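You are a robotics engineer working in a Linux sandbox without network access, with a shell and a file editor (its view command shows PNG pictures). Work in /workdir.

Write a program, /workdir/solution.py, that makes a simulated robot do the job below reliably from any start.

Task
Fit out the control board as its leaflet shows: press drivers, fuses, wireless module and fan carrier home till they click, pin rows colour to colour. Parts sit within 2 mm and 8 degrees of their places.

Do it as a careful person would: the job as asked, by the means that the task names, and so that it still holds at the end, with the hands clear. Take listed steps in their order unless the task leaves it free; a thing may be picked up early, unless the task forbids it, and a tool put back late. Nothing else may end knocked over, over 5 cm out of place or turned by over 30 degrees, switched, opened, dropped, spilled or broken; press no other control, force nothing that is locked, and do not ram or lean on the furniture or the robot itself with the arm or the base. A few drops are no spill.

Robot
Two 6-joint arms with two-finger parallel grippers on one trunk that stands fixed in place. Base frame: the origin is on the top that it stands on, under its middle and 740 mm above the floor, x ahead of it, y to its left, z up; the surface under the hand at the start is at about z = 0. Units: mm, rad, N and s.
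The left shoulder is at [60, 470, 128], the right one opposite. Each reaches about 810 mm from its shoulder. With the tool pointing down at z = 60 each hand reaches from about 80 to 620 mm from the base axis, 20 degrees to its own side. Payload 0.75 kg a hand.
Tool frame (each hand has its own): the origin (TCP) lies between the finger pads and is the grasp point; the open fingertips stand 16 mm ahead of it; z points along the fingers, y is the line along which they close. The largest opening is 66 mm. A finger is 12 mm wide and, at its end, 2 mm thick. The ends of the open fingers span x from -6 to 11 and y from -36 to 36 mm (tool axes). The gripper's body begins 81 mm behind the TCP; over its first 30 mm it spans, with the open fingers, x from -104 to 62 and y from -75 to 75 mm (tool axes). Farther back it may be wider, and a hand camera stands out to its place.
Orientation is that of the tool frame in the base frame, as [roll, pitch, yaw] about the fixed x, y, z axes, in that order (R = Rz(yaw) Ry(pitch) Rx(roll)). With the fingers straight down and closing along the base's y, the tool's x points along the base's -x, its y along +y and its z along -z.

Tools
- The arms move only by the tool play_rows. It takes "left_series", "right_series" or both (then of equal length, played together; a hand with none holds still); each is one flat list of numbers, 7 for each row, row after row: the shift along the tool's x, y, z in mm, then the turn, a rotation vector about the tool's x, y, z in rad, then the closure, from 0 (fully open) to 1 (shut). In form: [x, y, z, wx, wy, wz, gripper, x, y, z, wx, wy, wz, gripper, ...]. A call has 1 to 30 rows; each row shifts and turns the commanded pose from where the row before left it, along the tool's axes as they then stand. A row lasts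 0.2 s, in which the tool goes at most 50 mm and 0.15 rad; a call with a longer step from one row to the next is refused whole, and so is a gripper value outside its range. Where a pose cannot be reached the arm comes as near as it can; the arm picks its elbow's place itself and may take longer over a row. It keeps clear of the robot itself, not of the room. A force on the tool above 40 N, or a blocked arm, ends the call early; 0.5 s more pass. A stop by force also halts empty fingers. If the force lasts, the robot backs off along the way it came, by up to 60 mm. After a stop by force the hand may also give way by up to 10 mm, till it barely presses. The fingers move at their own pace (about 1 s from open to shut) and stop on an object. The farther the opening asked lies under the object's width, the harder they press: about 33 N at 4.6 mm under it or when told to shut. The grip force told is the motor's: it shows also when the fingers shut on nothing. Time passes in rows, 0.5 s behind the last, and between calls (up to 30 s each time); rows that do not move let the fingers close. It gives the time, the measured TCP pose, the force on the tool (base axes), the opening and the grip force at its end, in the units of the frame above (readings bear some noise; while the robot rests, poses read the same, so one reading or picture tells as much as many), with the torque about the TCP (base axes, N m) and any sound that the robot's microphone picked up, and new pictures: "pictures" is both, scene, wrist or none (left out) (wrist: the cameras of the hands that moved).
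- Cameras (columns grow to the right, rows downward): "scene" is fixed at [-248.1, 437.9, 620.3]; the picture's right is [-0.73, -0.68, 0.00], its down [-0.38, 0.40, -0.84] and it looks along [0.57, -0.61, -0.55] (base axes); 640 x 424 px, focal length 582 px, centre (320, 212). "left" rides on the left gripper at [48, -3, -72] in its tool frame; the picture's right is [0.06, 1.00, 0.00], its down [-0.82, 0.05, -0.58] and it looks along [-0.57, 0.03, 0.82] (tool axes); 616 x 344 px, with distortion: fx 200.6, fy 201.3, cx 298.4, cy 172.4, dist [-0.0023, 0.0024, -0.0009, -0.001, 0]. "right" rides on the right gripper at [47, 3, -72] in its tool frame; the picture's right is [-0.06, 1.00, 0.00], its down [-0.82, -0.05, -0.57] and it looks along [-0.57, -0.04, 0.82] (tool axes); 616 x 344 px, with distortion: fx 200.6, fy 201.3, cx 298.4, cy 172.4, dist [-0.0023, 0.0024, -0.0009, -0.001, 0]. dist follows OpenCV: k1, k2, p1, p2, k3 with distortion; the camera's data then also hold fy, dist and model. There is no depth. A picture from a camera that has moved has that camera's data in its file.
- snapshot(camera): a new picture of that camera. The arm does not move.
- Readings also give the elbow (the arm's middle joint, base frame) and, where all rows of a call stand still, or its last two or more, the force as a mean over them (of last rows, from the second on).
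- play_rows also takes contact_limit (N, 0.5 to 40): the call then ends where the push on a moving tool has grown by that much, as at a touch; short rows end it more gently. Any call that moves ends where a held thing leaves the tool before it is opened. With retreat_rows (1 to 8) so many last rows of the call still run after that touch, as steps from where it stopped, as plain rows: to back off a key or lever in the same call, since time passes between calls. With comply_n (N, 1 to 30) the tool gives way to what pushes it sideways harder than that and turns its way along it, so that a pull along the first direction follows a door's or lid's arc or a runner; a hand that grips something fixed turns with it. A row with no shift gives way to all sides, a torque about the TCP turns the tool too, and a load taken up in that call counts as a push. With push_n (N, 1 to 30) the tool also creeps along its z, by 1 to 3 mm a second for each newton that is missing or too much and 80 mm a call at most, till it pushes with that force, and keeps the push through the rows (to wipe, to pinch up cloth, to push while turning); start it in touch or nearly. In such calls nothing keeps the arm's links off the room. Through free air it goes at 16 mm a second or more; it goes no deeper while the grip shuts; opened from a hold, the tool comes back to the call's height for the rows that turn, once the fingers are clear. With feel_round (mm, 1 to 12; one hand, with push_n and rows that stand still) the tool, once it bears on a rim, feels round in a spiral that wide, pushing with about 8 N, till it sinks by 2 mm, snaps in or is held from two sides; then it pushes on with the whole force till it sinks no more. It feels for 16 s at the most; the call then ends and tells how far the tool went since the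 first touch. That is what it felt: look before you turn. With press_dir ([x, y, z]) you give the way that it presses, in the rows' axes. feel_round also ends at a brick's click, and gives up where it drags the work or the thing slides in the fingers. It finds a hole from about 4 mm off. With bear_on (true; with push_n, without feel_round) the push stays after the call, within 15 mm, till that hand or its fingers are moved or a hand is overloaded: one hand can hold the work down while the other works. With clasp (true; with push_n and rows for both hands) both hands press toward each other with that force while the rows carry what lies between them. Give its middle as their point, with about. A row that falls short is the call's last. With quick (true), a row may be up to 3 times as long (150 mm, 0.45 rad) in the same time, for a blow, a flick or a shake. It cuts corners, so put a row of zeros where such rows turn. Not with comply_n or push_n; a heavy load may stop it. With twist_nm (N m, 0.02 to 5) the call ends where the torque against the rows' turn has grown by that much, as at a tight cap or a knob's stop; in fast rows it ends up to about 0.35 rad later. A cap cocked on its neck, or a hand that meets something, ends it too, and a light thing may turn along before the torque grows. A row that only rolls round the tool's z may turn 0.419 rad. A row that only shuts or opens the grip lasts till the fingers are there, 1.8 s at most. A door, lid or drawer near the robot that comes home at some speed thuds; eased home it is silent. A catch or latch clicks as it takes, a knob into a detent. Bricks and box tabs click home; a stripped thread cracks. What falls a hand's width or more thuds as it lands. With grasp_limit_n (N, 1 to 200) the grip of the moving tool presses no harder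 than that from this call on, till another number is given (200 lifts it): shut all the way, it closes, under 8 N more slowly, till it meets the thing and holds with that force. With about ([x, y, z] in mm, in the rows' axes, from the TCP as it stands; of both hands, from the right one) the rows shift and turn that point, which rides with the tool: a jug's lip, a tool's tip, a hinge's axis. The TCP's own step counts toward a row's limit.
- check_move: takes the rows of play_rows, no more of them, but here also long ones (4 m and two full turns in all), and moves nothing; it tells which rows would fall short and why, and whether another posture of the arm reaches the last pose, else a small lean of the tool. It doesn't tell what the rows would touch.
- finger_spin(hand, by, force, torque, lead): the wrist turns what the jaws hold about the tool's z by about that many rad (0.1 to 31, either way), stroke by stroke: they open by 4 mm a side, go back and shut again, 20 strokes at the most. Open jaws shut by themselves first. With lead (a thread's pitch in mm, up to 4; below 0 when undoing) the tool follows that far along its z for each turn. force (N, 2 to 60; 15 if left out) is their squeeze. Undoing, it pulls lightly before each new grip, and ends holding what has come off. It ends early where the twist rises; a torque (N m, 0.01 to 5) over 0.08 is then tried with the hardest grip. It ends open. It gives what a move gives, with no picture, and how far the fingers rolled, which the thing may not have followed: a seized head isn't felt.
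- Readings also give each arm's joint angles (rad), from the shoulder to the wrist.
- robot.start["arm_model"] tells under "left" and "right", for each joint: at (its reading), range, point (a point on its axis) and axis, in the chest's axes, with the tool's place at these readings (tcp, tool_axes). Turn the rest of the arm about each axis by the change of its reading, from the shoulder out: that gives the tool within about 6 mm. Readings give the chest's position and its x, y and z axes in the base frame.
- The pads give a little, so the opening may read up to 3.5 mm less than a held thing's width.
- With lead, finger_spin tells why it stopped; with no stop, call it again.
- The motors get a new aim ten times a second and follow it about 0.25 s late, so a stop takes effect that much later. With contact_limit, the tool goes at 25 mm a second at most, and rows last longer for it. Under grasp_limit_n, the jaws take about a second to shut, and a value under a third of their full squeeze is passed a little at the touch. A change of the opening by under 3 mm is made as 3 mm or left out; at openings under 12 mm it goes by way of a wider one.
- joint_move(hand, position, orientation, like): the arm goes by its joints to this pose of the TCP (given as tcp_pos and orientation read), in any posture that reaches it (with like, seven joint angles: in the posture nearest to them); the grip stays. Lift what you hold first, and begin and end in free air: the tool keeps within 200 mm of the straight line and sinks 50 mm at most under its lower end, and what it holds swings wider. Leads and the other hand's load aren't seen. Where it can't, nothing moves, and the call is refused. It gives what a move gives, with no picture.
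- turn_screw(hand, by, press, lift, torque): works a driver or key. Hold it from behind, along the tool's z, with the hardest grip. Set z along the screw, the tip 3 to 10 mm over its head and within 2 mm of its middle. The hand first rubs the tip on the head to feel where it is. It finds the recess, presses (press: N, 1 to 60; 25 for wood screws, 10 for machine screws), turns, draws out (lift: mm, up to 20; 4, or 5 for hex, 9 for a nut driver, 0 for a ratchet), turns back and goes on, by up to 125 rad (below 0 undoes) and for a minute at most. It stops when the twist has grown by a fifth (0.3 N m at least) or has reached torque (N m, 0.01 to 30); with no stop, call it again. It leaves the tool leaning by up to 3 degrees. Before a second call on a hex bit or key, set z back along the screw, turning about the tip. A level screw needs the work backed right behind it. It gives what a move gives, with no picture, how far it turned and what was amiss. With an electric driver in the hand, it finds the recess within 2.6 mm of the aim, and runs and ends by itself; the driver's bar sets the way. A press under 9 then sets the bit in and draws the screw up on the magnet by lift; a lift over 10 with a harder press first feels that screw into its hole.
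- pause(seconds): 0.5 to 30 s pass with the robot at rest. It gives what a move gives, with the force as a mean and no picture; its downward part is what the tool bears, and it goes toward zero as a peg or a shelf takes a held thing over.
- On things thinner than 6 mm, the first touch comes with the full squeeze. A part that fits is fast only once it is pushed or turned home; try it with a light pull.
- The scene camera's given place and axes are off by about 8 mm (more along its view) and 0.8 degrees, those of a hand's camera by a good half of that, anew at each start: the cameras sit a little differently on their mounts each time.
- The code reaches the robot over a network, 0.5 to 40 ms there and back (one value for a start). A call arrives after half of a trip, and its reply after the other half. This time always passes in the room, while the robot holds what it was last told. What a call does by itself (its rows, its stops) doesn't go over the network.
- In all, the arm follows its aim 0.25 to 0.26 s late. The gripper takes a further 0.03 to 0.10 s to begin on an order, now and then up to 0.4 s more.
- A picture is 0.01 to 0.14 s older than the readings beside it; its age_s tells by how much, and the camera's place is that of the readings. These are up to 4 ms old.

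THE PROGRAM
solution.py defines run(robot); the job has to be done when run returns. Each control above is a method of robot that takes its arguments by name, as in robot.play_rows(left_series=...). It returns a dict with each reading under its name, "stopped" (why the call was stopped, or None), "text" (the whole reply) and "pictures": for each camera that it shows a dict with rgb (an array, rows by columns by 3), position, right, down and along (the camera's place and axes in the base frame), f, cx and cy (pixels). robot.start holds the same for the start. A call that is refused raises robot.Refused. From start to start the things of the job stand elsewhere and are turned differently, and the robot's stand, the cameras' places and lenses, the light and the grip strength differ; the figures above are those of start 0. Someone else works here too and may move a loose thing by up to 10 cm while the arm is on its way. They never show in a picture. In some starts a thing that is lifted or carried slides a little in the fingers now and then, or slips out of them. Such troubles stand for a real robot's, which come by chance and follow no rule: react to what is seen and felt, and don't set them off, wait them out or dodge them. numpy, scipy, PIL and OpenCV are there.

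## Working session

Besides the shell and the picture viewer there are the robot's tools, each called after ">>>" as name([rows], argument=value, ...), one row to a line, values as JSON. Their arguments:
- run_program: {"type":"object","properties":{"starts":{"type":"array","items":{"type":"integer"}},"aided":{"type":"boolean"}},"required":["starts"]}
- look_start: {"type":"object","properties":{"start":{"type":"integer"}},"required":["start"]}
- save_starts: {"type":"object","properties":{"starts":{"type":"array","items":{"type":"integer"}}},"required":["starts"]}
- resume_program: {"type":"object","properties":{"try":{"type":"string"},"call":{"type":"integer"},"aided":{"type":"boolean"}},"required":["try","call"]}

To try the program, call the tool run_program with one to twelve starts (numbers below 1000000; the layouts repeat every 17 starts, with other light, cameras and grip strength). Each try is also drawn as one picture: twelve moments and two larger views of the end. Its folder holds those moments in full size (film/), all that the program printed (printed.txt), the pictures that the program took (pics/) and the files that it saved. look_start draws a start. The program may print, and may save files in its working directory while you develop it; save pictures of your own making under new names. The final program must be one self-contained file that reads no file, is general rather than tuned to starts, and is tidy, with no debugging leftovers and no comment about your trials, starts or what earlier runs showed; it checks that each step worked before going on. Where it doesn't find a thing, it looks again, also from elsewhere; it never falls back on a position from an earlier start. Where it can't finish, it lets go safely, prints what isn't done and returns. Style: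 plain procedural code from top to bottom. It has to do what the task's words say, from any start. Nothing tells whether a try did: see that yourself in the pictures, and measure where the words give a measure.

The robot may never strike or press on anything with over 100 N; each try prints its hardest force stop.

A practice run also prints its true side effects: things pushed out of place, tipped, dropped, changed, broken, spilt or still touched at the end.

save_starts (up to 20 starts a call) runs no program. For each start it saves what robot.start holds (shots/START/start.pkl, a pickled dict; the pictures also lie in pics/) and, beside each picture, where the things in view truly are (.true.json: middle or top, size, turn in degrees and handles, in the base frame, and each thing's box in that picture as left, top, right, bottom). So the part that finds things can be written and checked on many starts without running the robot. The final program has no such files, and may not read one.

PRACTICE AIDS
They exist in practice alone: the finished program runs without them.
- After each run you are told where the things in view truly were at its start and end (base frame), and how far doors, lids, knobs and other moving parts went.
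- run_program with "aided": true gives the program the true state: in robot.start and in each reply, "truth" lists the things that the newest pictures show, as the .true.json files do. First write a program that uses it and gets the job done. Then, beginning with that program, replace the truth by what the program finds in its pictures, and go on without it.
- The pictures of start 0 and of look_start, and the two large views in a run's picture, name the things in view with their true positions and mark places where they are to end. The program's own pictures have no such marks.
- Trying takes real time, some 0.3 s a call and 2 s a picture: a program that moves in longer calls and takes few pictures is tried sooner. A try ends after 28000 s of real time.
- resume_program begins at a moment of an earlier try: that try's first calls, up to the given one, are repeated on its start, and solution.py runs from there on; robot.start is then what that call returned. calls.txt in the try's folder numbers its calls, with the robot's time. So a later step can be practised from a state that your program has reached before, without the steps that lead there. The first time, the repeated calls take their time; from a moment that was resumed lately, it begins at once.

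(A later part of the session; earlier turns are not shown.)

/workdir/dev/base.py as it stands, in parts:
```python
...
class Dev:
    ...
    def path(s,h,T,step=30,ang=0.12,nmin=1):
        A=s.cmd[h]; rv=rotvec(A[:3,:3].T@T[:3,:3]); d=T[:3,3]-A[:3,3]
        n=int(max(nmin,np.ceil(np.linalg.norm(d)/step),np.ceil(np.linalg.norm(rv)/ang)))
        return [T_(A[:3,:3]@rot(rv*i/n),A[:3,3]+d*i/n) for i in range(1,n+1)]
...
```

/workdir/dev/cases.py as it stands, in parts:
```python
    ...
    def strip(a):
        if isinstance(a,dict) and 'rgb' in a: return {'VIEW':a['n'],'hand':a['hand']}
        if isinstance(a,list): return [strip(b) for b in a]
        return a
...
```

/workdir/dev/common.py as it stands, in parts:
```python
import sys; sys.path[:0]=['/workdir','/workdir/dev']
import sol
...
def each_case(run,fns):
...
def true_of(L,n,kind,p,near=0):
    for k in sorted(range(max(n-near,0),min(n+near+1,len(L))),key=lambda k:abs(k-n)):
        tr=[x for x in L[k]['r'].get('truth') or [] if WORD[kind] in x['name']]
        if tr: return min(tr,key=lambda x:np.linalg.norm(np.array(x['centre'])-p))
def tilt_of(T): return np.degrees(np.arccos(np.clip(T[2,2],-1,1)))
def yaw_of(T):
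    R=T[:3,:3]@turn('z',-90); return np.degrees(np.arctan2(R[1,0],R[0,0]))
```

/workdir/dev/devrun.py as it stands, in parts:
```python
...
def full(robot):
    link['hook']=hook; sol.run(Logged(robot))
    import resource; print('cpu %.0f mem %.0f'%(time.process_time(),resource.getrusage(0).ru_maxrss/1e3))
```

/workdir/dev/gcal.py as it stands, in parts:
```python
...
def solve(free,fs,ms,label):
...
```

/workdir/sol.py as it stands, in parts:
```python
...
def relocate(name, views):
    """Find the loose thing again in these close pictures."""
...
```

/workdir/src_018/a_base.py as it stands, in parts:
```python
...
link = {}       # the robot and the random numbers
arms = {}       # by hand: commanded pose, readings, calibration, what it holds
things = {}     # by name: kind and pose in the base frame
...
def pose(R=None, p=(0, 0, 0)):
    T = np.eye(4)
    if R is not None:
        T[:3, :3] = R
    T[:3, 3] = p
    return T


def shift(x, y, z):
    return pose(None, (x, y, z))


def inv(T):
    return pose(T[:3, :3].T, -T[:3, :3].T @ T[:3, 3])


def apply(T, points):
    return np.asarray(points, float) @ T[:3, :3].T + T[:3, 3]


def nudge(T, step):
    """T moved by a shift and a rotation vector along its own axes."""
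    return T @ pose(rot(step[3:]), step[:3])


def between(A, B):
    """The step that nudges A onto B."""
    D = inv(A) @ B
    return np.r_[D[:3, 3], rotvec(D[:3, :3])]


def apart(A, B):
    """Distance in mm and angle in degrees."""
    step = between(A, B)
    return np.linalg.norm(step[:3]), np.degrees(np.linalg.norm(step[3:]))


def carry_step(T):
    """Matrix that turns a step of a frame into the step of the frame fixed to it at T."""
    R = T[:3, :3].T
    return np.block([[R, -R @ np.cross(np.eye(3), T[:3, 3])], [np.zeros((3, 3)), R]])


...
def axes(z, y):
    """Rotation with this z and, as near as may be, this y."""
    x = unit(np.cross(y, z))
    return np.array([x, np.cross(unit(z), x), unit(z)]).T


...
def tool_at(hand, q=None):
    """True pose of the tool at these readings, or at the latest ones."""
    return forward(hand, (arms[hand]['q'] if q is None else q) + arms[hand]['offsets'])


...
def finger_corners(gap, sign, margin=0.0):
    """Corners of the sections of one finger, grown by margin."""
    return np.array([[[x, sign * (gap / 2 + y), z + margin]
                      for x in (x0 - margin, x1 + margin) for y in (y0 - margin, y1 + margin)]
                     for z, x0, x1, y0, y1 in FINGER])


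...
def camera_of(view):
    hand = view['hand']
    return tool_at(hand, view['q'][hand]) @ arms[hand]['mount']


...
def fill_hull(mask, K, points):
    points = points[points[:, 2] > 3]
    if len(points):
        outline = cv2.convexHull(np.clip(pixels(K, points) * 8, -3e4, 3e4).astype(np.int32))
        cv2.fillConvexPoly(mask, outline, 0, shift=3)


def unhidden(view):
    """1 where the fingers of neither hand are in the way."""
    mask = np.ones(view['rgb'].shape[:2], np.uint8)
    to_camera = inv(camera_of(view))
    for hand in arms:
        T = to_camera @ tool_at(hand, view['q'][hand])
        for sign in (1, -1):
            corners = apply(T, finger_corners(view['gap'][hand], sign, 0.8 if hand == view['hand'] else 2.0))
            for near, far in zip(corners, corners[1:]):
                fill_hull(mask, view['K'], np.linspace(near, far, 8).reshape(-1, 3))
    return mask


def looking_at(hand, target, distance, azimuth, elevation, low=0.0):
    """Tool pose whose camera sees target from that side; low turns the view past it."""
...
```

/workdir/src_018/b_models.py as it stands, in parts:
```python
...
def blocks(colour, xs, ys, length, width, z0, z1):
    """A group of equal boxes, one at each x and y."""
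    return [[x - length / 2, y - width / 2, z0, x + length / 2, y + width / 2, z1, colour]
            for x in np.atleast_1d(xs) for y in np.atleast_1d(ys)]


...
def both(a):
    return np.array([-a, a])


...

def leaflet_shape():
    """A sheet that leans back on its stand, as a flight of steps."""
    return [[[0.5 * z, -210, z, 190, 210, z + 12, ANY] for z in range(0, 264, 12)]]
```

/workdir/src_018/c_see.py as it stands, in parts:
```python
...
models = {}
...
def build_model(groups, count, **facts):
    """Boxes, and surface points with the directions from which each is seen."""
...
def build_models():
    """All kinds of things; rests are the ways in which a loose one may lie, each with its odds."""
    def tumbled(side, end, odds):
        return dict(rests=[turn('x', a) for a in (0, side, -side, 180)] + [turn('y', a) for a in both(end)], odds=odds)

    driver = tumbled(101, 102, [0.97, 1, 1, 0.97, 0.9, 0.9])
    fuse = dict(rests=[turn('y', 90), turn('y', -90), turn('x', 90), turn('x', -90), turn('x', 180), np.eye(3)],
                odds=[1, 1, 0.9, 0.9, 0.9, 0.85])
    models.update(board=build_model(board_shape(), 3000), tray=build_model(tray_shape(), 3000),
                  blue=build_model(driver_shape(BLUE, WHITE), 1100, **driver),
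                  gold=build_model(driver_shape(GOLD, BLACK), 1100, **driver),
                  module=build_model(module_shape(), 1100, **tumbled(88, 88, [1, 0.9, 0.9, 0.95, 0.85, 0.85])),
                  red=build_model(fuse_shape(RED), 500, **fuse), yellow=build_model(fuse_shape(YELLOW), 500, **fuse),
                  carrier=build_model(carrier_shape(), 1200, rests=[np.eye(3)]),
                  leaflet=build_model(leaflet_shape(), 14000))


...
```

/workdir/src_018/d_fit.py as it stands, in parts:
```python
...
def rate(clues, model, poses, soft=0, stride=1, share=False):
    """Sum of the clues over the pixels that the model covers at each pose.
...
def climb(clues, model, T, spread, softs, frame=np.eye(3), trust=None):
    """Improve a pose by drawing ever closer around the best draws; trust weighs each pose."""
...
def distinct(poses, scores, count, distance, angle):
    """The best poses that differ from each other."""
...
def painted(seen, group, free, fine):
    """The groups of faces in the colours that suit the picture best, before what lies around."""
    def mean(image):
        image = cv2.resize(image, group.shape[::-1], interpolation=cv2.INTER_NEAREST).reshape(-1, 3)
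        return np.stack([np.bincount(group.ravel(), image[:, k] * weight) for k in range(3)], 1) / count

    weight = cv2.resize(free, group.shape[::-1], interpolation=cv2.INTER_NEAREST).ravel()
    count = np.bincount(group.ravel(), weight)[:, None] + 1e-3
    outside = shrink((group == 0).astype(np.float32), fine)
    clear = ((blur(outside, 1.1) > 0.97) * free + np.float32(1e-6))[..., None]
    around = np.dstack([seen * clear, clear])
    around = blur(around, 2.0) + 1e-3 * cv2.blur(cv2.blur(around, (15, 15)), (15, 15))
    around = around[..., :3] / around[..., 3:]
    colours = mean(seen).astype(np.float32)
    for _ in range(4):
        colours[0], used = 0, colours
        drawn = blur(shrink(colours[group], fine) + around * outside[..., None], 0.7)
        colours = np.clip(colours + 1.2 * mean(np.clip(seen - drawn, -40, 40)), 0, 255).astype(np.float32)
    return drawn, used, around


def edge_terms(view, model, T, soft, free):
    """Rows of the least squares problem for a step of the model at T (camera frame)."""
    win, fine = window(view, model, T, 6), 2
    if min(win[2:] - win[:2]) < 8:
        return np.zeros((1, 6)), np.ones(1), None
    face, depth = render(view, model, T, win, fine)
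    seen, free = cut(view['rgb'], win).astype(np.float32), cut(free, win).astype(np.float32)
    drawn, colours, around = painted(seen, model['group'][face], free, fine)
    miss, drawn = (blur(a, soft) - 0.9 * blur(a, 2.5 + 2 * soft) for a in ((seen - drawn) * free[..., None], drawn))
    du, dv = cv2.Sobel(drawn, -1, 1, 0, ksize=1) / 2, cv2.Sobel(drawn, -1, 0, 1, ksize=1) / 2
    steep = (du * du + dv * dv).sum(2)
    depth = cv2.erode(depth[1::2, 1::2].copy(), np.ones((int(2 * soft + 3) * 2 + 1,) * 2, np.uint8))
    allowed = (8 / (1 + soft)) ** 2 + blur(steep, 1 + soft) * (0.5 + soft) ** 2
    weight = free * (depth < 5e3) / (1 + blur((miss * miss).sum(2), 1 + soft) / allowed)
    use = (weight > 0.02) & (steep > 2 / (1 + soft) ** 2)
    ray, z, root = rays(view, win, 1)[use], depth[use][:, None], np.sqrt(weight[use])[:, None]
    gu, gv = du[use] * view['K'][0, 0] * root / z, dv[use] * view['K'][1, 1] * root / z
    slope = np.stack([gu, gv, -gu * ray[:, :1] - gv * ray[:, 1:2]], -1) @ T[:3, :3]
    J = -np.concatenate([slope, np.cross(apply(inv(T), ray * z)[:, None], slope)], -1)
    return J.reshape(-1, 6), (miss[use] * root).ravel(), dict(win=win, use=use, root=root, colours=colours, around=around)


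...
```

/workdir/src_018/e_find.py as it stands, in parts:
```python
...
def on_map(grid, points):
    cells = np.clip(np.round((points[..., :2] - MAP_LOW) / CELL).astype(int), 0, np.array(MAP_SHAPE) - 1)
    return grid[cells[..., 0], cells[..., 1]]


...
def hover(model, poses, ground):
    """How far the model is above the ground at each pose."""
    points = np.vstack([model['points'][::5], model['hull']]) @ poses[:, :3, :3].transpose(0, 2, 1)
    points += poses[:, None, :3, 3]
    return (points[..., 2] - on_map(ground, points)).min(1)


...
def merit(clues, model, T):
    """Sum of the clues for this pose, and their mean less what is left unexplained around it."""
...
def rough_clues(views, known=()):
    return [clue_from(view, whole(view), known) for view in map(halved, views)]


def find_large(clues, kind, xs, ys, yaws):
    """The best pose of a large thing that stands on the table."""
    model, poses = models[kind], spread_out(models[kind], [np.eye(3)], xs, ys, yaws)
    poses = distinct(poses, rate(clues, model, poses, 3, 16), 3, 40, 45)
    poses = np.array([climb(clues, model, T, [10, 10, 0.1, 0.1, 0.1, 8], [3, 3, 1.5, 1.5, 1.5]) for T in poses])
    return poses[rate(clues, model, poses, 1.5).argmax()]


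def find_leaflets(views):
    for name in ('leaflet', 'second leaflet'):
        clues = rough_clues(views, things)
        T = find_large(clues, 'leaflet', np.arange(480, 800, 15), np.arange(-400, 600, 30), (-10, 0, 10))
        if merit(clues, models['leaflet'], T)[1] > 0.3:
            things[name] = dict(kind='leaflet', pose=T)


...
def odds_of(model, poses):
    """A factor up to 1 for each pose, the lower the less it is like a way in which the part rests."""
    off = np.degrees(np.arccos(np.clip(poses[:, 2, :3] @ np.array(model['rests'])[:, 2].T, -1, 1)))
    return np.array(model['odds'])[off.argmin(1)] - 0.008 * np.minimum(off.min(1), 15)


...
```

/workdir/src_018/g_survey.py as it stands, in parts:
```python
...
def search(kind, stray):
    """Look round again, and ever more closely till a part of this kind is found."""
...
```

View /workdir/v/a.png

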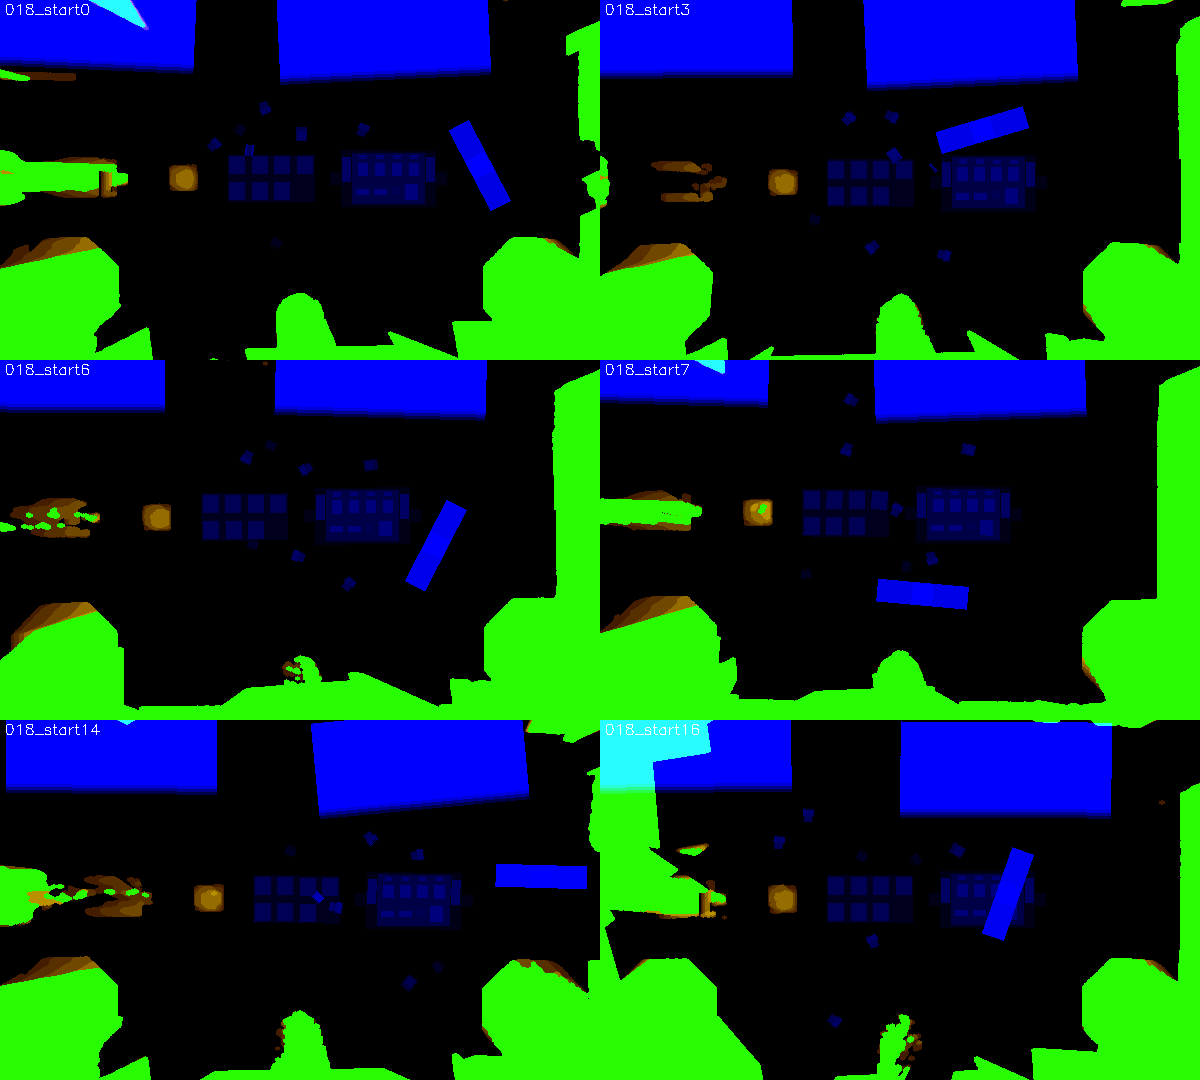

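View /workdir/v/b.png

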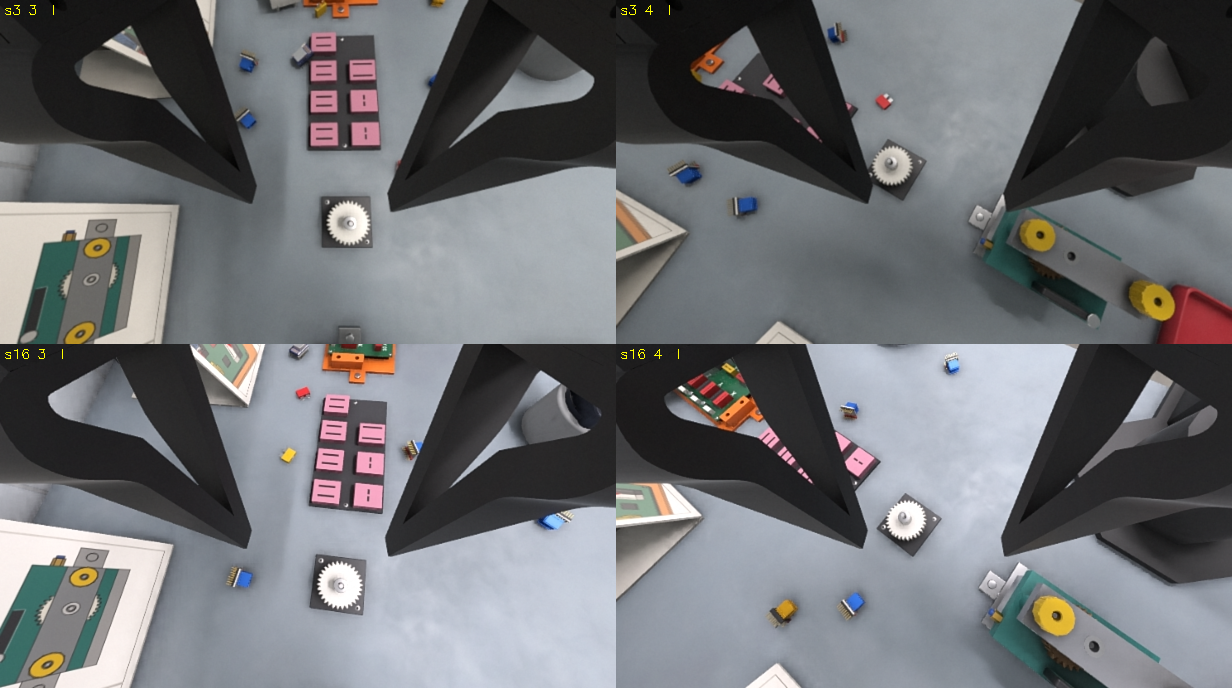

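```bash
cd /workdir; python - <<'P'
import re
def sub(f,a,b,n=1):
    s=open(f).read(); assert s.count(a)>=1,(f,a); open(f,'w').write(s.replace(a,b) if n==0 else s.replace(a,b,n))
def fn(f,name,new):
    s=open(f).read(); m=re.search(r'^def %s\(.*?(?=^\S|\Z)'%name+'',s[s.index('def %s('%name):],re.S|re.M)
    i=s.index('\ndef %s('%name)+1; j=re.search(r'\n\n\n(?=\S)|\n*\Z',s[i:]).start()+i
    open(f,'w').write(s[:i]+new.strip('\n')+s[j:])
open('dev/ed.py','w').write('''import re
def sub(f,a,b):
    f='/workdir/src/'+f; s=open(f).read(); assert s.count(a)==1,(f,a,s.count(a)); open(f,'w').write(s.replace(a,b))
def fn(f,name,new):
    f='/workdir/src/'+f; s=open(f).read()
    i=s.index('\\ndef %s('%name)+1; j=re.search(r'\\n\\n\\n(?=\\S)|\\n*\\Z',s[i:]).start()+i
    new=new.strip('\\n')
    open(f,'w').write(s[:i]+new+s[j:] if new else s[:i]+s[j:].lstrip('\\n'))
''')
P
cat > /tmp/e1.py <<'P'
import sys; sys.path[:0]=['/workdir/dev']
from ed import *
fn('d_fit.py','refine','''
def refine(views, model, T, leeway=(8, 8, 8, 20, 20, 20), frame=np.eye(3), expected=None, masks=None, ground=None):
    """The pose near T whose edges suit the pictures best, within leeway (mm and degrees in frame) of the expected one.

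    The last picture tells the place; the other cameras may stand a little beside their readings.
    With a ground, the model is drawn to rest on it."""
    def stiffness(sigma, R):
        rows = carry_step(pose(T[:3, :3].T @ R, model['middle'])) / np.r_[sigma[:3], np.radians(sigma[3:])][:, None]
        return rows.T @ rows

    def doubt(view):
        """The smaller the model looks, the less a picture tells of its distance and slant."""
        ray = apply(T, model['middle']) - camera_of(view)[:3, 3]
        size = model['radius'] * view['K'][0, 0] / np.linalg.norm(ray)
        beside, twist = (0.03, 0.03) if view is views[-1] else (0.9, 0.5)
        return stiffness([beside, beside, beside + 0.7 * np.linalg.norm(ray) / size, 120 / size, 120 / size, twist],
                         axes(ray, camera_of(view)[:3, 0]))

    expected, n = T if expected is None else expected, len(views)
    masks, doubts = masks or [unhidden(view) for view in views], [doubt(view) for view in views]
    cameras, offsets = [inv(camera_of(view)) for view in views], np.zeros((n, 6))
    for soft in (1.5, 0.7, 0.7, 0, 0, 0):
        A, b = np.zeros((n + 1, 6, n + 1, 6)), np.zeros((n + 1, 6))
        A[n, :, n] = stiffness(leeway, frame)
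        b[n] = A[n, :, n] @ between(T, expected)
        for i, view in enumerate(views):
            J, miss = edge_terms(view, model, cameras[i] @ nudge(T, offsets[i]), soft, masks[i])
            noise = 8 * (1 + soft) ** 2 * (miss @ miss + 50) / max(len(miss), 1)
            for j, k in itertools.product((i, n), repeat=2):
                A[j, :, k] += J.T @ J / noise + (doubts[i] if j == k == i else 0)
            b[[i, n]] += 1.2 * J.T @ miss / noise
            b[i] -= doubts[i] @ offsets[i]
        if ground is not None:
            points = np.vstack([model['points'], model['hull']])
            heights = apply(T, points)[:, 2] - on_map(ground, apply(T, points))
            slope = np.r_[T[2, :3], np.cross(points[heights < heights.min() + 1].mean(0), T[2, :3])]
            A[n, :, n] += np.outer(slope, slope) / 0.5 ** 2
            b[n] -= slope * np.clip(heights.min(), -3, 3) / 0.5 ** 2
        step = np.linalg.solve(A.reshape(6 * n + 6, -1), b.ravel()).reshape(-1, 6)
        T, offsets = nudge(T, step[n]), offsets + step[:n]
    return T
''')
sub('d_fit.py',"return np.zeros((1, 6)), np.ones(1), None","return np.zeros((1, 6)), np.ones(1)")
sub('d_fit.py',"(miss[use] * root).ravel(), dict(win=win, use=use, root=root, colours=colours, around=around)","(miss[use] * root).ravel()")
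sub('d_fit.py',"drawn, colours, around = painted(","drawn = painted(")
sub('d_fit.py',"        colours[0], used = 0, colours\n","        colours[0] = 0\n")
sub('d_fit.py',"    return drawn, used, around","    return drawn")
fn('a_base.py','unhidden','''
def unhidden(view):
    """1 where the fingers of neither hand are in the way; a finger behind what it holds hides nothing."""
    mask = np.ones(view['rgb'].shape[:2], np.uint8)
    to_camera = inv(camera_of(view))
    for hand in arms:
        T = to_camera @ tool_at(hand, view['q'][hand])
        for sign in (1, -1):
            if hand == view['hand'] or not arms[hand]['holds'] or sign * inv(T)[1, 3] > -20:
                corners = apply(T, finger_corners(view['gap'][hand], sign, 0.8 if hand == view['hand'] else 1.5))
                for near, far in zip(corners, corners[1:]):
                    fill_hull(mask, view['K'], np.linspace(near, far, 8).reshape(-1, 3))
    return mask
''')
fn('e_find.py','locate','''
def laid_down(model, T, ground):
    """The nearest pose in which the part rests on a level ground."""
    up = max((R[2] for R in model['rests']), key=lambda each: each @ T[2, :3])
    R = T[:3, :3] @ Rotation.align_vectors([T[2, :3]], [up])[0].as_matrix()
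    T = pose(R, apply(T, model['middle']) - R @ model['middle'])
    return shift(0, 0, -hover(model, T[None], ground)[0]) @ T


def locate(views, clues, kind, guesses, ground, before=None):
    """The pose of a loose part, with its merit: from among these guesses or, rather, near where it was before."""
    def resting(poses):
        return -np.minimum((hover(model, poses, ground) / 0.8) ** 2, 25)

    def likely(poses):
        return resting(poses) / 2 + 100 * odds_of(model, poses)

    model, known, found = models[kind], [] if before is None else [before], []
    poses = np.array([climb(clues, model, T, [2, 2, 1.5, 8, 8, 10], [1.5] * 3 + [0] * 3, trust=likely) for T in guesses])
    for T in distinct(poses, rate(clues, model, poses) * odds_of(model, poses), 3, 4, 20) + known:
        T = climb(clues, model, T, [1, 1, 1, 5, 5, 5], [0] * 5, trust=resting)
        level = climb(clues, model, laid_down(model, T, ground), [1.5, 1.5, 0, 0, 0, 4], [1.5, 0, 0, 0])
        found.append((refine(views, model, level, (8, 8, 0.7, 0.3, 0.3, 20)), 1.0))
        uneven = np.ptp(on_map(ground, apply(T, model['middle'] + 1.2 * (model['hull'] - model['middle'])))) > 1
        found.append((refine(views, model, T, ground=ground), 1.0 if uneven else 0.8))
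    poses, odds = map(np.array, zip(*found))
    merits = np.array([merit(clues, model, T) for T in poses])
    odds *= odds_of(model, poses) + resting(poses) / 200
    odds += [0.04 * any(apart(T, U)[1] < 20 for U in known) for T in poses]
    best = (merits[:, 0] * odds).argmax()
    link['found'] = (poses, merits, odds)  # DEBUG
    return poses[best], merits[best]
''')
sub('b_models.py','''def leaflet_shape():''','''def extruder_shape():
    return [blocks(ANY, 0, 0, 84, 164, 0, 80), blocks(ANY, 0, 0, 40, 120, 80, 106)]


def nuts_shape():
    """The extruder's cover nuts, by which it is found, over a point of its foot."""
    return [blocks(YELLOW, 0, both(45), 19, 19, 90, 104), blocks(STEEL, 0, 0, 1, 1, 0, 1)]


def leaflet_shape():''')
sub('c_see.py',"                  leaflet=build_model(leaflet_shape(), 14000))","                  extruder=build_model(extruder_shape(), 100), nuts=build_model(nuts_shape(), 2400),\n                  leaflet=build_model(leaflet_shape(), 14000))")
fn('e_find.py','find_leaflets','''
def find_surroundings(views):
    """The leaflets and the extruder, which the hands have to stay clear of."""
    for name in ('leaflet', 'second leaflet'):
        clues = rough_clues(views, things)
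        T = find_large(clues, 'leaflet', np.arange(480, 800, 15), np.arange(-400, 600, 30), (-10, 0, 10))
        if merit(clues, models['leaflet'], T)[1] > 0.3:
            things[name] = dict(kind='leaflet', pose=T)
    T = find_large(clues, 'nuts', np.arange(180, 440, 8), np.arange(280, 560, 8), (0,))
    print('   nuts', T[:3, 3].round(), np.round(merit(clues, models['nuts'], T), 2))  # DEBUG
    if merit(clues, models['nuts'], T)[1] > 0.1:
        things['extruder'] = dict(kind='extruder', pose=shift(*T[:2, 3], 0))
''')
sub('g_survey.py','find_leaflets(views)','find_surroundings(views)')
P
python /tmp/e1.py && sh mk.sh && cat > dev/t22.py <<'P'
from common import *
# re-run relocate on the cases
run=sys.argv[1]; out=[]
for c,(name,views),L in each_case(run,['relocate']):
    k=things[name]['kind']; old=c['after'][1].get(name,things[name])
    if k=='carrier': continue
    try: 
        so=sys.stdout; sys.stdout=None; relocate(name,views)
    except Setback: pass
    finally: sys.stdout=so
    th=things.get(name,old); T=th['pose']; m=apply(T,models[k]['middle']); t=true_of(L,c['n'],k,m)
    if not t: continue
    P,M,O=link['found']; sc=M[:,0]*O; b=sc.argmax()
    print(run[9:],c['n'],k[0],len(views),(m-t['centre']).round(1),'t%d/%.0f'%(t['tilt'],tilt_of(T)),'y%d/%.0f'%(t['yaw'],yaw_of(T)),'q%.2f/%.2f'%(old['quality'],M[b,1]),'LF'[b%2],'%.2f'%(M[::2,0].max()/M[1::2,0].max()),flush=True)
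P
time (for s in 0 3 6 7 14 16; do echo $s; done | OMP_NUM_THREADS=1 xargs -P2 -I{} sh -c 'python dev/t22.py 018_start{} > v/r{}.txt'); cat v/r{0,3,6,7,14,16}.txt | sed 's/  */ /g; s/\[ /[/; s/ \]/]/' | awk '{printf "%s%s",$0,(NR%2?" | ":"\n")}'
```

```text
0 23 b 1 [-0.3 -0.9 0.7] t101/101 y131/131 q0.63/0.56 L 0.73 | 0 24 b 2 [0.5 -2.1 0.8] t101/101 y131/130 q0.70/0.69 L 0.96
0 51 b 1 [1.4 -2.1 0.7] t101/101 y20/20 q0.66/0.60 L 0.84 | 0 52 b 2 [1. -2.5 0.8] t101/101 y20/20 q0.68/0.68 L 0.91
0 87 b 1 [0.3 -1.6 -0.2] t180/178 y83/83 q0.51/0.52 F 0.94 | 0 88 b 2 [0.6 -2. -0.4] t180/180 y83/83 q0.51/0.52 L 1.00
0 115 b 1 [1.6 -2.5 -0.6] t180/180 y-71/-72 q0.62/0.65 L 1.02 | 0 130 b 1 [1.7 -3.7 -0.5] t180/180 y-62/-62 q0.56/0.55 L 0.98
0 131 b 2 [1.5 -3.5 -0.5] t180/180 y-62/-62 q0.57/0.57 L 1.02 | 0 189 b 1 [0.9 -1.4 0.7] t101/101 y90/90 q0.47/0.50 L 1.01
0 190 b 2 [1.5 -1.5 0.6] t101/101 y90/90 q0.50/0.51 L 1.01 | 0 201 b 1 [1.9 -0.5 0.7] t101/101 y90/90 q0.53/0.53 L 1.01
0 203 b 1 [1.2 -3.4 0.7] t101/101 y90/90 q0.71/0.69 L 0.90 | 0 204 b 2 [1.1 -2.8 0.7] t101/101 y90/90 q0.67/0.67 L 0.91
0 237 g 1 [-0.1 -2. 0.7] t101/101 y155/155 q0.49/0.61 L 0.84 | 0 238 g 2 [0.9 -1.9 0.6] t101/101 y155/155 q0.63/0.66 L 0.97
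0 254 g 1 [2.7 -1.5 0.7] t101/101 y150/149 q0.64/0.63 L 0.94 | 0 256 g 1 [1.5 -3.3 0.7] t101/101 y150/150 q0.64/0.64 L 0.86
0 257 g 2 [2.2 -3.6 0.6] t101/101 y150/150 q0.68/0.68 L 0.96 | 0 286 r 1 [1.4 -2.7 -0.6] t90/90 y58/59 q0.77/0.77 L 0.99
0 287 r 2 [1.4 -2.5 -0.6] t90/90 y58/59 q0.77/0.76 L 1.00 | 0 326 y 1 [1.3 -1.8 -0.5] t90/90 y-27/-26 q0.60/0.61 L 1.01
0 327 y 2 [1. -1.8 -0.5] t90/90 y-27/-27 q0.58/0.60 L 1.00 | 0 370 m 1 [2.5 -1.8 0.2] t0/0 y-88/-89 q0.39/0.39 L 0.97
0 371 m 2 [2.6 -1.4 0.2] t0/0 y-88/-88 q0.42/0.41 L 1.00 | 3 23 b 1 [-6.9 -0.8 0.7] t101/101 y-49/131 q0.58/0.44 L 0.68
3 24 b 2 [-7.7 0.7 0.9] t101/101 y-49/-49 q0.64/0.65 L 0.86 | 3 42 b 1 [-8.5 0.8 0.7] t101/101 y-120/-121 q0.64/0.64 L 1.00
3 57 b 1 [-8.9 0. 0.7] t101/101 y-120/-121 q0.59/0.54 L 0.73 | 3 58 b 2 [-8.4 0.6 0.8] t101/101 y-120/-121 q0.61/0.64 L 0.92
3 89 b 1 [-6.5 -1.2 2.5] t101/102 y66/113 q0.61/0.63 F 0.59 | 3 90 b 2 [-8. -0.1 0.9] t101/101 y66/65 q0.61/0.62 L 0.91
3 105 b 1 [-7.6 0.1 1.2] t101/96 y66/33 q0.64/0.63 F 0.61 | 3 106 b 2 [-8.1 -0.4 0.8] t101/101 y66/65 q0.62/0.62 L 0.94
3 140 b 1 [-7.4 -0.1 0.7] t101/101 y135/135 q0.61/0.61 L 0.96 | 3 141 b 2 [-7.7 -0. 0.7] t101/101 y135/135 q0.63/0.64 L 0.99
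3 167 g 1 [-8.6 1.4 0.7] t101/101 y76/75 q0.61/0.62 L 0.83 | 3 168 g 2 [-8.8 1.3 0.8] t101/101 y76/76 q0.61/0.65 L 0.91
3 201 r 1 [-7.4 0.4 -0.6] t90/90 y74/74 q0.72/0.72 L 1.00 | 3 202 r 2 [-7.7 0.2 -0.6] t90/90 y74/74 q0.61/0.60 L 1.00
3 220 r 1 [-7.9 1.2 -0.5] t90/90 y-29/-29 q0.71/0.73 L 1.01 | 3 235 r 1 [-8.3 0.9 -0.6] t90/90 y-29/-29 q0.72/0.73 L 1.00
3 236 r 2 [-8.2 1. -0.6] t90/90 y-29/-29 q0.73/0.74 L 1.01 | 3 298 y 1 [-6.7 -1.7 0.3] t180/180 y42/-139 q0.52/0.46 L 0.95
3 344 y 1 [-7.3 -2.6 1.5] t180/154 y42/-138 q0.16/0.14 F 0.51 | 3 345 y 2 [-7.9 -0.5 0.4] t180/180 y42/-137 q0.39/0.38 L 0.98
3 359 y 1 [-7.1 1.8 0.5] t180/90 y30/-152 q0.57/0.58 L 0.84 | 3 360 y 1 [-6.9 0.7 1.2] t180/93 y30/94 q0.25/0.21 F 0.64
3 361 y 2 [-8.2 0.9 0.6] t180/90 y30/-117 q0.33/0.33 L 1.03 | 3 376 y 1 [-9.4 -0.3 0.5] t180/90 y29/4 q0.23/0.29 L 1.32
3 377 y 1 [-6.5 0.9 0.7] t180/90 y29/98 q0.51/0.53 L 1.16 | 3 378 y 2 [-7.4 1. 0.6] t180/90 y29/-69 q0.53/0.55 L 1.05
3 407 y 1 [-8.5 0.3 0.5] t180/90 y30/-156 q0.44/0.43 L 1.00 | 3 422 y 1 [-9.2 1.6 0.2] t180/0 y30/-151 q0.41/0.44 L 0.95
3 437 y 1 [-7. -1.6 0.2] t180/180 y30/-151 q0.39/0.39 L 1.04 | 3 451 y 1 [-7.6 -1.3 0.3] t180/180 y30/32 q0.43/0.42 L 0.96
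3 452 y 2 [-9.9 2. -0.1] t180/0 y30/-151 q0.37/0.48 L 1.04 | 3 489 m 1 [1.7 12.5 1.6] t18/0 y126/126 q0.15/0.26 L 1.16
3 505 m 1 [-58.6 346.4 -3.6] t18/0 y126/179 q0.28/0.26 L 0.76 | 3 520 m 1 [-1.7 9.6 -3.5] t18/0 y126/126 q0.26/0.21 L 1.11
3 522 m 2 [-4.9 2.1 2.4] t18/9 y126/127 q0.21/0.20 F 0.76 | 6 23 b 1 [-2. -0.5 0.7] t101/101 y139/139 q0.62/0.64 L 1.10
6 24 b 2 [-2.3 -0.6 0.6] t101/101 y139/140 q0.65/0.64 L 1.02 | 6 53 b 1 [-4. 1. 0.7] t101/101 y-107/-107 q0.71/0.66 L 0.88
6 54 b 2 [0.4 54.9 2.] t101/110 y-107/-115 q0.71/-0.19 F 0.98 | 6 69 b 1 [-3.6 1.3 0.8] t101/101 y-107/-106 q0.69/0.65 L 0.87
6 70 b 2 [-3.6 0.8 0.7] t101/101 y-107/-106 q0.70/0.70 L 1.00 | 6 100 b 1 [-5.7 1.9 0.6] t101/101 y-29/-28 q0.44/0.45 L 0.93
6 101 b 2 [-5.8 1.9 0.5] t101/101 y-29/-28 q0.52/0.49 L 0.96 | 6 132 g 1 [-4.5 1.6 0.7] t101/101 y-63/-63 q0.45/0.44 L 0.99
6 133 g 2 [-4.3 1.7 0.6] t101/101 y-63/-62 q0.48/0.48 L 1.01 | 6 161 r 1 [-5.9 0.7 1.5] t97/90 y-104/-102 q0.68/0.72 L 1.02
6 176 r 1 [-6.3 1.1 1.5] t97/90 y-104/-104 q0.67/0.72 L 1.02 | 6 191 r 1 [-5.1 0.9 1.5] t97/90 y-104/77 q0.80/0.80 L 1.02
6 192 r 2 [-5. 0.8 1.5] t97/90 y-104/77 q0.81/0.81 L 1.00 | 6 208 r 1 [-4. 0.1 -0.6] t90/90 y-121/59 q0.80/0.78 L 0.97
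6 209 r 1 [-3.6 0.4 -0.5] t90/90 y-121/60 q0.68/0.68 L 1.01 | 6 210 r 2 [-3.9 -0. -0.5] t90/90 y-121/60 q0.68/0.70 L 1.01
6 241 y 1 [-4.1 1.4 -0.6] t90/90 y70/70 q0.60/0.59 L 0.99 | 6 242 y 2 [-4.7 1.2 -0.6] t90/90 y70/70 q0.63/0.62 L 0.99
6 270 m 1 [-3.3 1.5 0.2] t0/0 y-171/-171 q0.47/0.46 L 0.96 | 6 271 m 2 [-3.2 1.6 0.2] t0/0 y-171/-171 q0.48/0.45 L 0.95
6 413 m 1 [20.9 583.2 -19.6] t19/0 y-89/-2 q0.22/0.23 L 0.88 | 7 23 b 1 [-0.6 1.2 0.7] t101/101 y18/17 q0.65/0.66 L 0.88
7 24 b 2 [-0.1 1.6 0.6] t101/101 y18/17 q0.65/0.67 L 0.92 | 7 57 b 1 [0.5 -0.8 0.7] t101/101 y152/151 q0.59/0.59 L 1.00
7 58 b 2 [0.3 -0.9 0.6] t101/101 y152/151 q0.66/0.65 L 0.92 | 7 68 b 1 [2.1 3.1 0.7] t101/101 y91/91 q0.48/0.47 L 0.98
7 69 b 1 [2.5 2.7 0.7] t101/101 y91/90 q0.63/0.63 L 0.89 | 7 70 b 2 [1.6 3.3 0.4] t101/101 y91/91 q0.62/0.63 L 0.96
7 101 b 1 [2.1 -5. 0.7] t101/101 y-119/-121 q0.61/0.60 L 0.91 | 7 102 b 2 [2.3 -4.7 0.8] t101/101 y-119/-120 q0.60/0.64 L 0.92
7 119 b 1 [1.4 0.5 0.7] t101/101 y122/121 q0.35/0.34 L 0.95 | 7 120 b 1 [1.7 0.7 0.7] t101/101 y122/121 q0.57/0.58 L 0.95
7 121 b 2 [0.9 0.6 0.7] t101/101 y122/121 q0.60/0.61 L 0.87 | 7 162 g 1 [2.6 -2.2 0.7] t101/101 y-19/-20 q0.64/0.64 L 0.84
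7 163 g 2 [3. -2.1 0.6] t101/101 y-19/-20 q0.69/0.67 L 0.83 | 7 183 g 1 [0.1 1.1 0.7] t101/101 y2/1 q0.65/0.65 L 0.93
7 198 g 1 [1.6 0.9 0.7] t101/101 y2/1 q0.54/0.62 L 0.84 | 7 199 g 2 [0.6 1.6 0.8] t101/101 y2/1 q0.65/0.65 L 0.97
7 230 r 1 [0.2 0.9 -0.5] t90/90 y170/170 q0.72/0.73 L 0.99 | 7 231 r 2 [0.2 0.9 -0.5] t90/90 y170/170 q0.75/0.76 L 1.00
7 254 r 1 [0.1 0.4 -0.5] t90/90 y170/169 q0.73/0.73 L 1.02 | 7 255 r 2 [-0.1 1.4 -0.5] t90/90 y170/170 q0.72/0.73 L 1.00
7 277 r 1 [-0.4 1.4 -0.5] t90/90 y170/170 q0.73/0.72 L 0.99 | 7 278 r 2 [-0.4 1.5 -0.5] t90/90 y170/171 q0.75/0.76 L 1.00
7 290 r 1 [0.2 0.6 -0.5] t90/90 y-179/-179 q0.73/0.74 L 1.02 | 7 291 r 1 [0.3 1. -0.6] t90/90 y-179/180 q0.76/0.76 L 1.00
7 292 r 2 [0.3 1.3 -0.6] t90/90 y-179/180 q0.77/0.78 L 1.01 | 7 324 y 1 [3.2 0.7 -0.6] t90/90 y-82/-83 q0.62/0.62 L 0.99
7 325 y 2 [3.9 1.6 -0.5] t90/90 y-82/-83 q0.56/0.56 L 0.99 | 7 358 m 1 [-0.6 -3.1 0.2] t0/0 y-12/-11 q0.38/0.38 L 0.97
7 359 m 2 [-0.5 -2.9 0.3] t0/0 y-12/-11 q0.39/0.39 L 0.97 | 7 401 m 1 [-2.3 -1. 1.9] t29/31 y-90/-90 q0.32/0.32 F 0.70
7 402 m 2 [-2.3 -0.9 1.8] t29/29 y-90/-90 q0.34/0.33 F 0.67 | 14 24 b 1 [-2.5 -2.2 1.8] t101/96 y102/159 q0.59/0.60 F 0.49
14 25 b 2 [-3.2 -3. 1.] t101/101 y102/101 q0.63/0.64 L 0.94 | 14 40 b 1 [-0.8 -0.9 0.7] t101/101 y120/119 q0.64/0.61 L 0.96
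14 42 b 1 [-0.5 -2.6 0.7] t101/101 y120/120 q0.61/0.65 L 0.86 | 14 43 b 2 [-0.6 -2.5 0.7] t101/101 y120/119 q0.59/0.68 L 0.94
14 89 b 1 [-0.6 -3. 0.2] t2/0 y97/94 q0.31/0.31 L 0.98 | 14 90 b 2 [0.2 -2.6 0.3] t2/0 y97/95 q0.25/0.19 L 0.92
14 129 b 1 [-1.5 -4.1 0.7] t101/101 y44/44 q0.38/0.37 L 1.02 | 14 130 b 2 [-1.4 -4. 0.7] t101/101 y44/44 q0.41/0.41 L 1.00
14 143 b 1 [0. -1.5 0.7] t101/101 y63/62 q0.36/0.36 L 1.00 | 14 145 b 1 [-0.3 -2.2 0.7] t101/101 y63/62 q0.62/0.63 L 0.92
14 146 b 2 [-0.6 -1.7 0.4] t101/101 y63/62 q0.63/0.63 L 1.02 | 14 168 b 1 [-0.8 -1.1 0.6] t101/101 y-120/-120 q0.68/0.65 L 0.92
14 183 b 1 [-0.9 -0.8 0.7] t101/101 y-120/-120 q0.69/0.65 L 0.87 | 14 184 b 2 [-0.9 -1.3 0.6] t101/101 y-120/-120 q0.68/0.66 L 0.91
14 213 b 1 [-1.6 -3.5 1.7] t101/101 y80/78 q0.60/0.61 L 0.92 | 14 214 b 2 [-1.4 -2.3 1.5] t101/101 y80/79 q0.60/0.59 L 1.04
14 248 g 1 [-0.1 -2.5 0.8] t13/6 y-39/137 q0.31/0.27 F 0.78 | 14 249 g 2 [-1.8 -2.1 -0.2] t13/0 y-39/-159 q0.34/0.30 L 0.86
14 266 r 1 [-3.7 -0.2 -0.6] t90/90 y-147/-148 q0.74/0.74 L 0.96 | 14 267 r 2 [-3.4 -1.1 -0.7] t90/90 y-147/33 q0.52/0.52 L 0.99
14 276 r 1 [-0.6 -0.7 -0.6] t90/90 y-149/30 q0.75/0.76 L 0.99 | 14 278 r 1 [-0.1 -1.8 -0.5] t90/90 y-149/31 q0.74/0.73 L 0.99
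14 279 r 2 [-0.5 -2.4 -0.6] t90/90 y-149/31 q0.73/0.75 L 1.01 | 14 309 y 1 [0.2 -3.5 -0.6] t90/90 y-108/-108 q0.50/0.52 L 1.00
14 310 y 2 [-0.2 -3.3 -0.5] t90/90 y-108/-109 q0.59/0.56 L 0.98 | 14 336 m 1 [-2.7 0.5 0.2] t0/0 y51/51 q0.42/0.42 L 0.98
14 337 m 2 [-2.6 0.6 0.2] t0/0 y51/51 q0.45/0.45 L 0.99 | 16 22 b 1 [-0.8 -0.3 0.7] t101/101 y172/171 q0.62/0.63 L 0.85
16 23 b 2 [-0.6 -0.1 0.8] t101/101 y172/171 q0.67/0.66 L 0.96 | 16 58 b 1 [-0.3 0.4 0.7] t101/101 y-159/-158 q0.62/0.63 L 0.89
16 59 b 2 [-0. 0.1 0.7] t101/101 y-159/-158 q0.64/0.63 L 0.98 | 16 107 b 1 [-0.3 0.4 0.6] t101/101 y55/56 q0.50/0.49 L 1.00
16 108 b 2 [-0.4 0.7 0.5] t101/101 y55/56 q0.52/0.52 L 1.00 | 16 140 g 1 [-0.4 0.5 0.7] t101/101 y177/178 q0.22/0.21 L 0.93
16 141 g 2 [-0.6 0.2 0.8] t101/101 y177/178 q0.35/0.33 L 0.97 | 16 173 r 1 [-0.5 0.5 -0.6] t90/90 y31/31 q0.69/0.69 L 1.00
16 174 r 2 [-0.3 0.5 -0.5] t90/90 y31/31 q0.72/0.73 L 1.00 | 16 203 y 1 [-0.3 -0.1 -0.5] t90/90 y-116/-116 q0.53/0.54 L 0.99
16 204 y 2 [0.1 -0.3 -0.5] t90/90 y-116/-115 q0.58/0.60 L 0.99 | 16 232 m 1 [0. 0.4 0.2] t0/0 y-30/-30 q0.42/0.42 L 0.97
16 233 m 2 [-0.1 0.1 0.3] t0/0 y-30/-29 q0.42/0.41 L 0.97 | 16 296 m 1 [29.1 583.2 -17.6] t13/0 y-90/-2 q0.23/0.26 L 0.93
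16 297 m 2 [26.9 580.5 -17.6] t13/0 y-90/177 q0.26/0.31 L 1.01 | 
real	0m55.688s
user	1m46.217s
sys	0m2.019s
```

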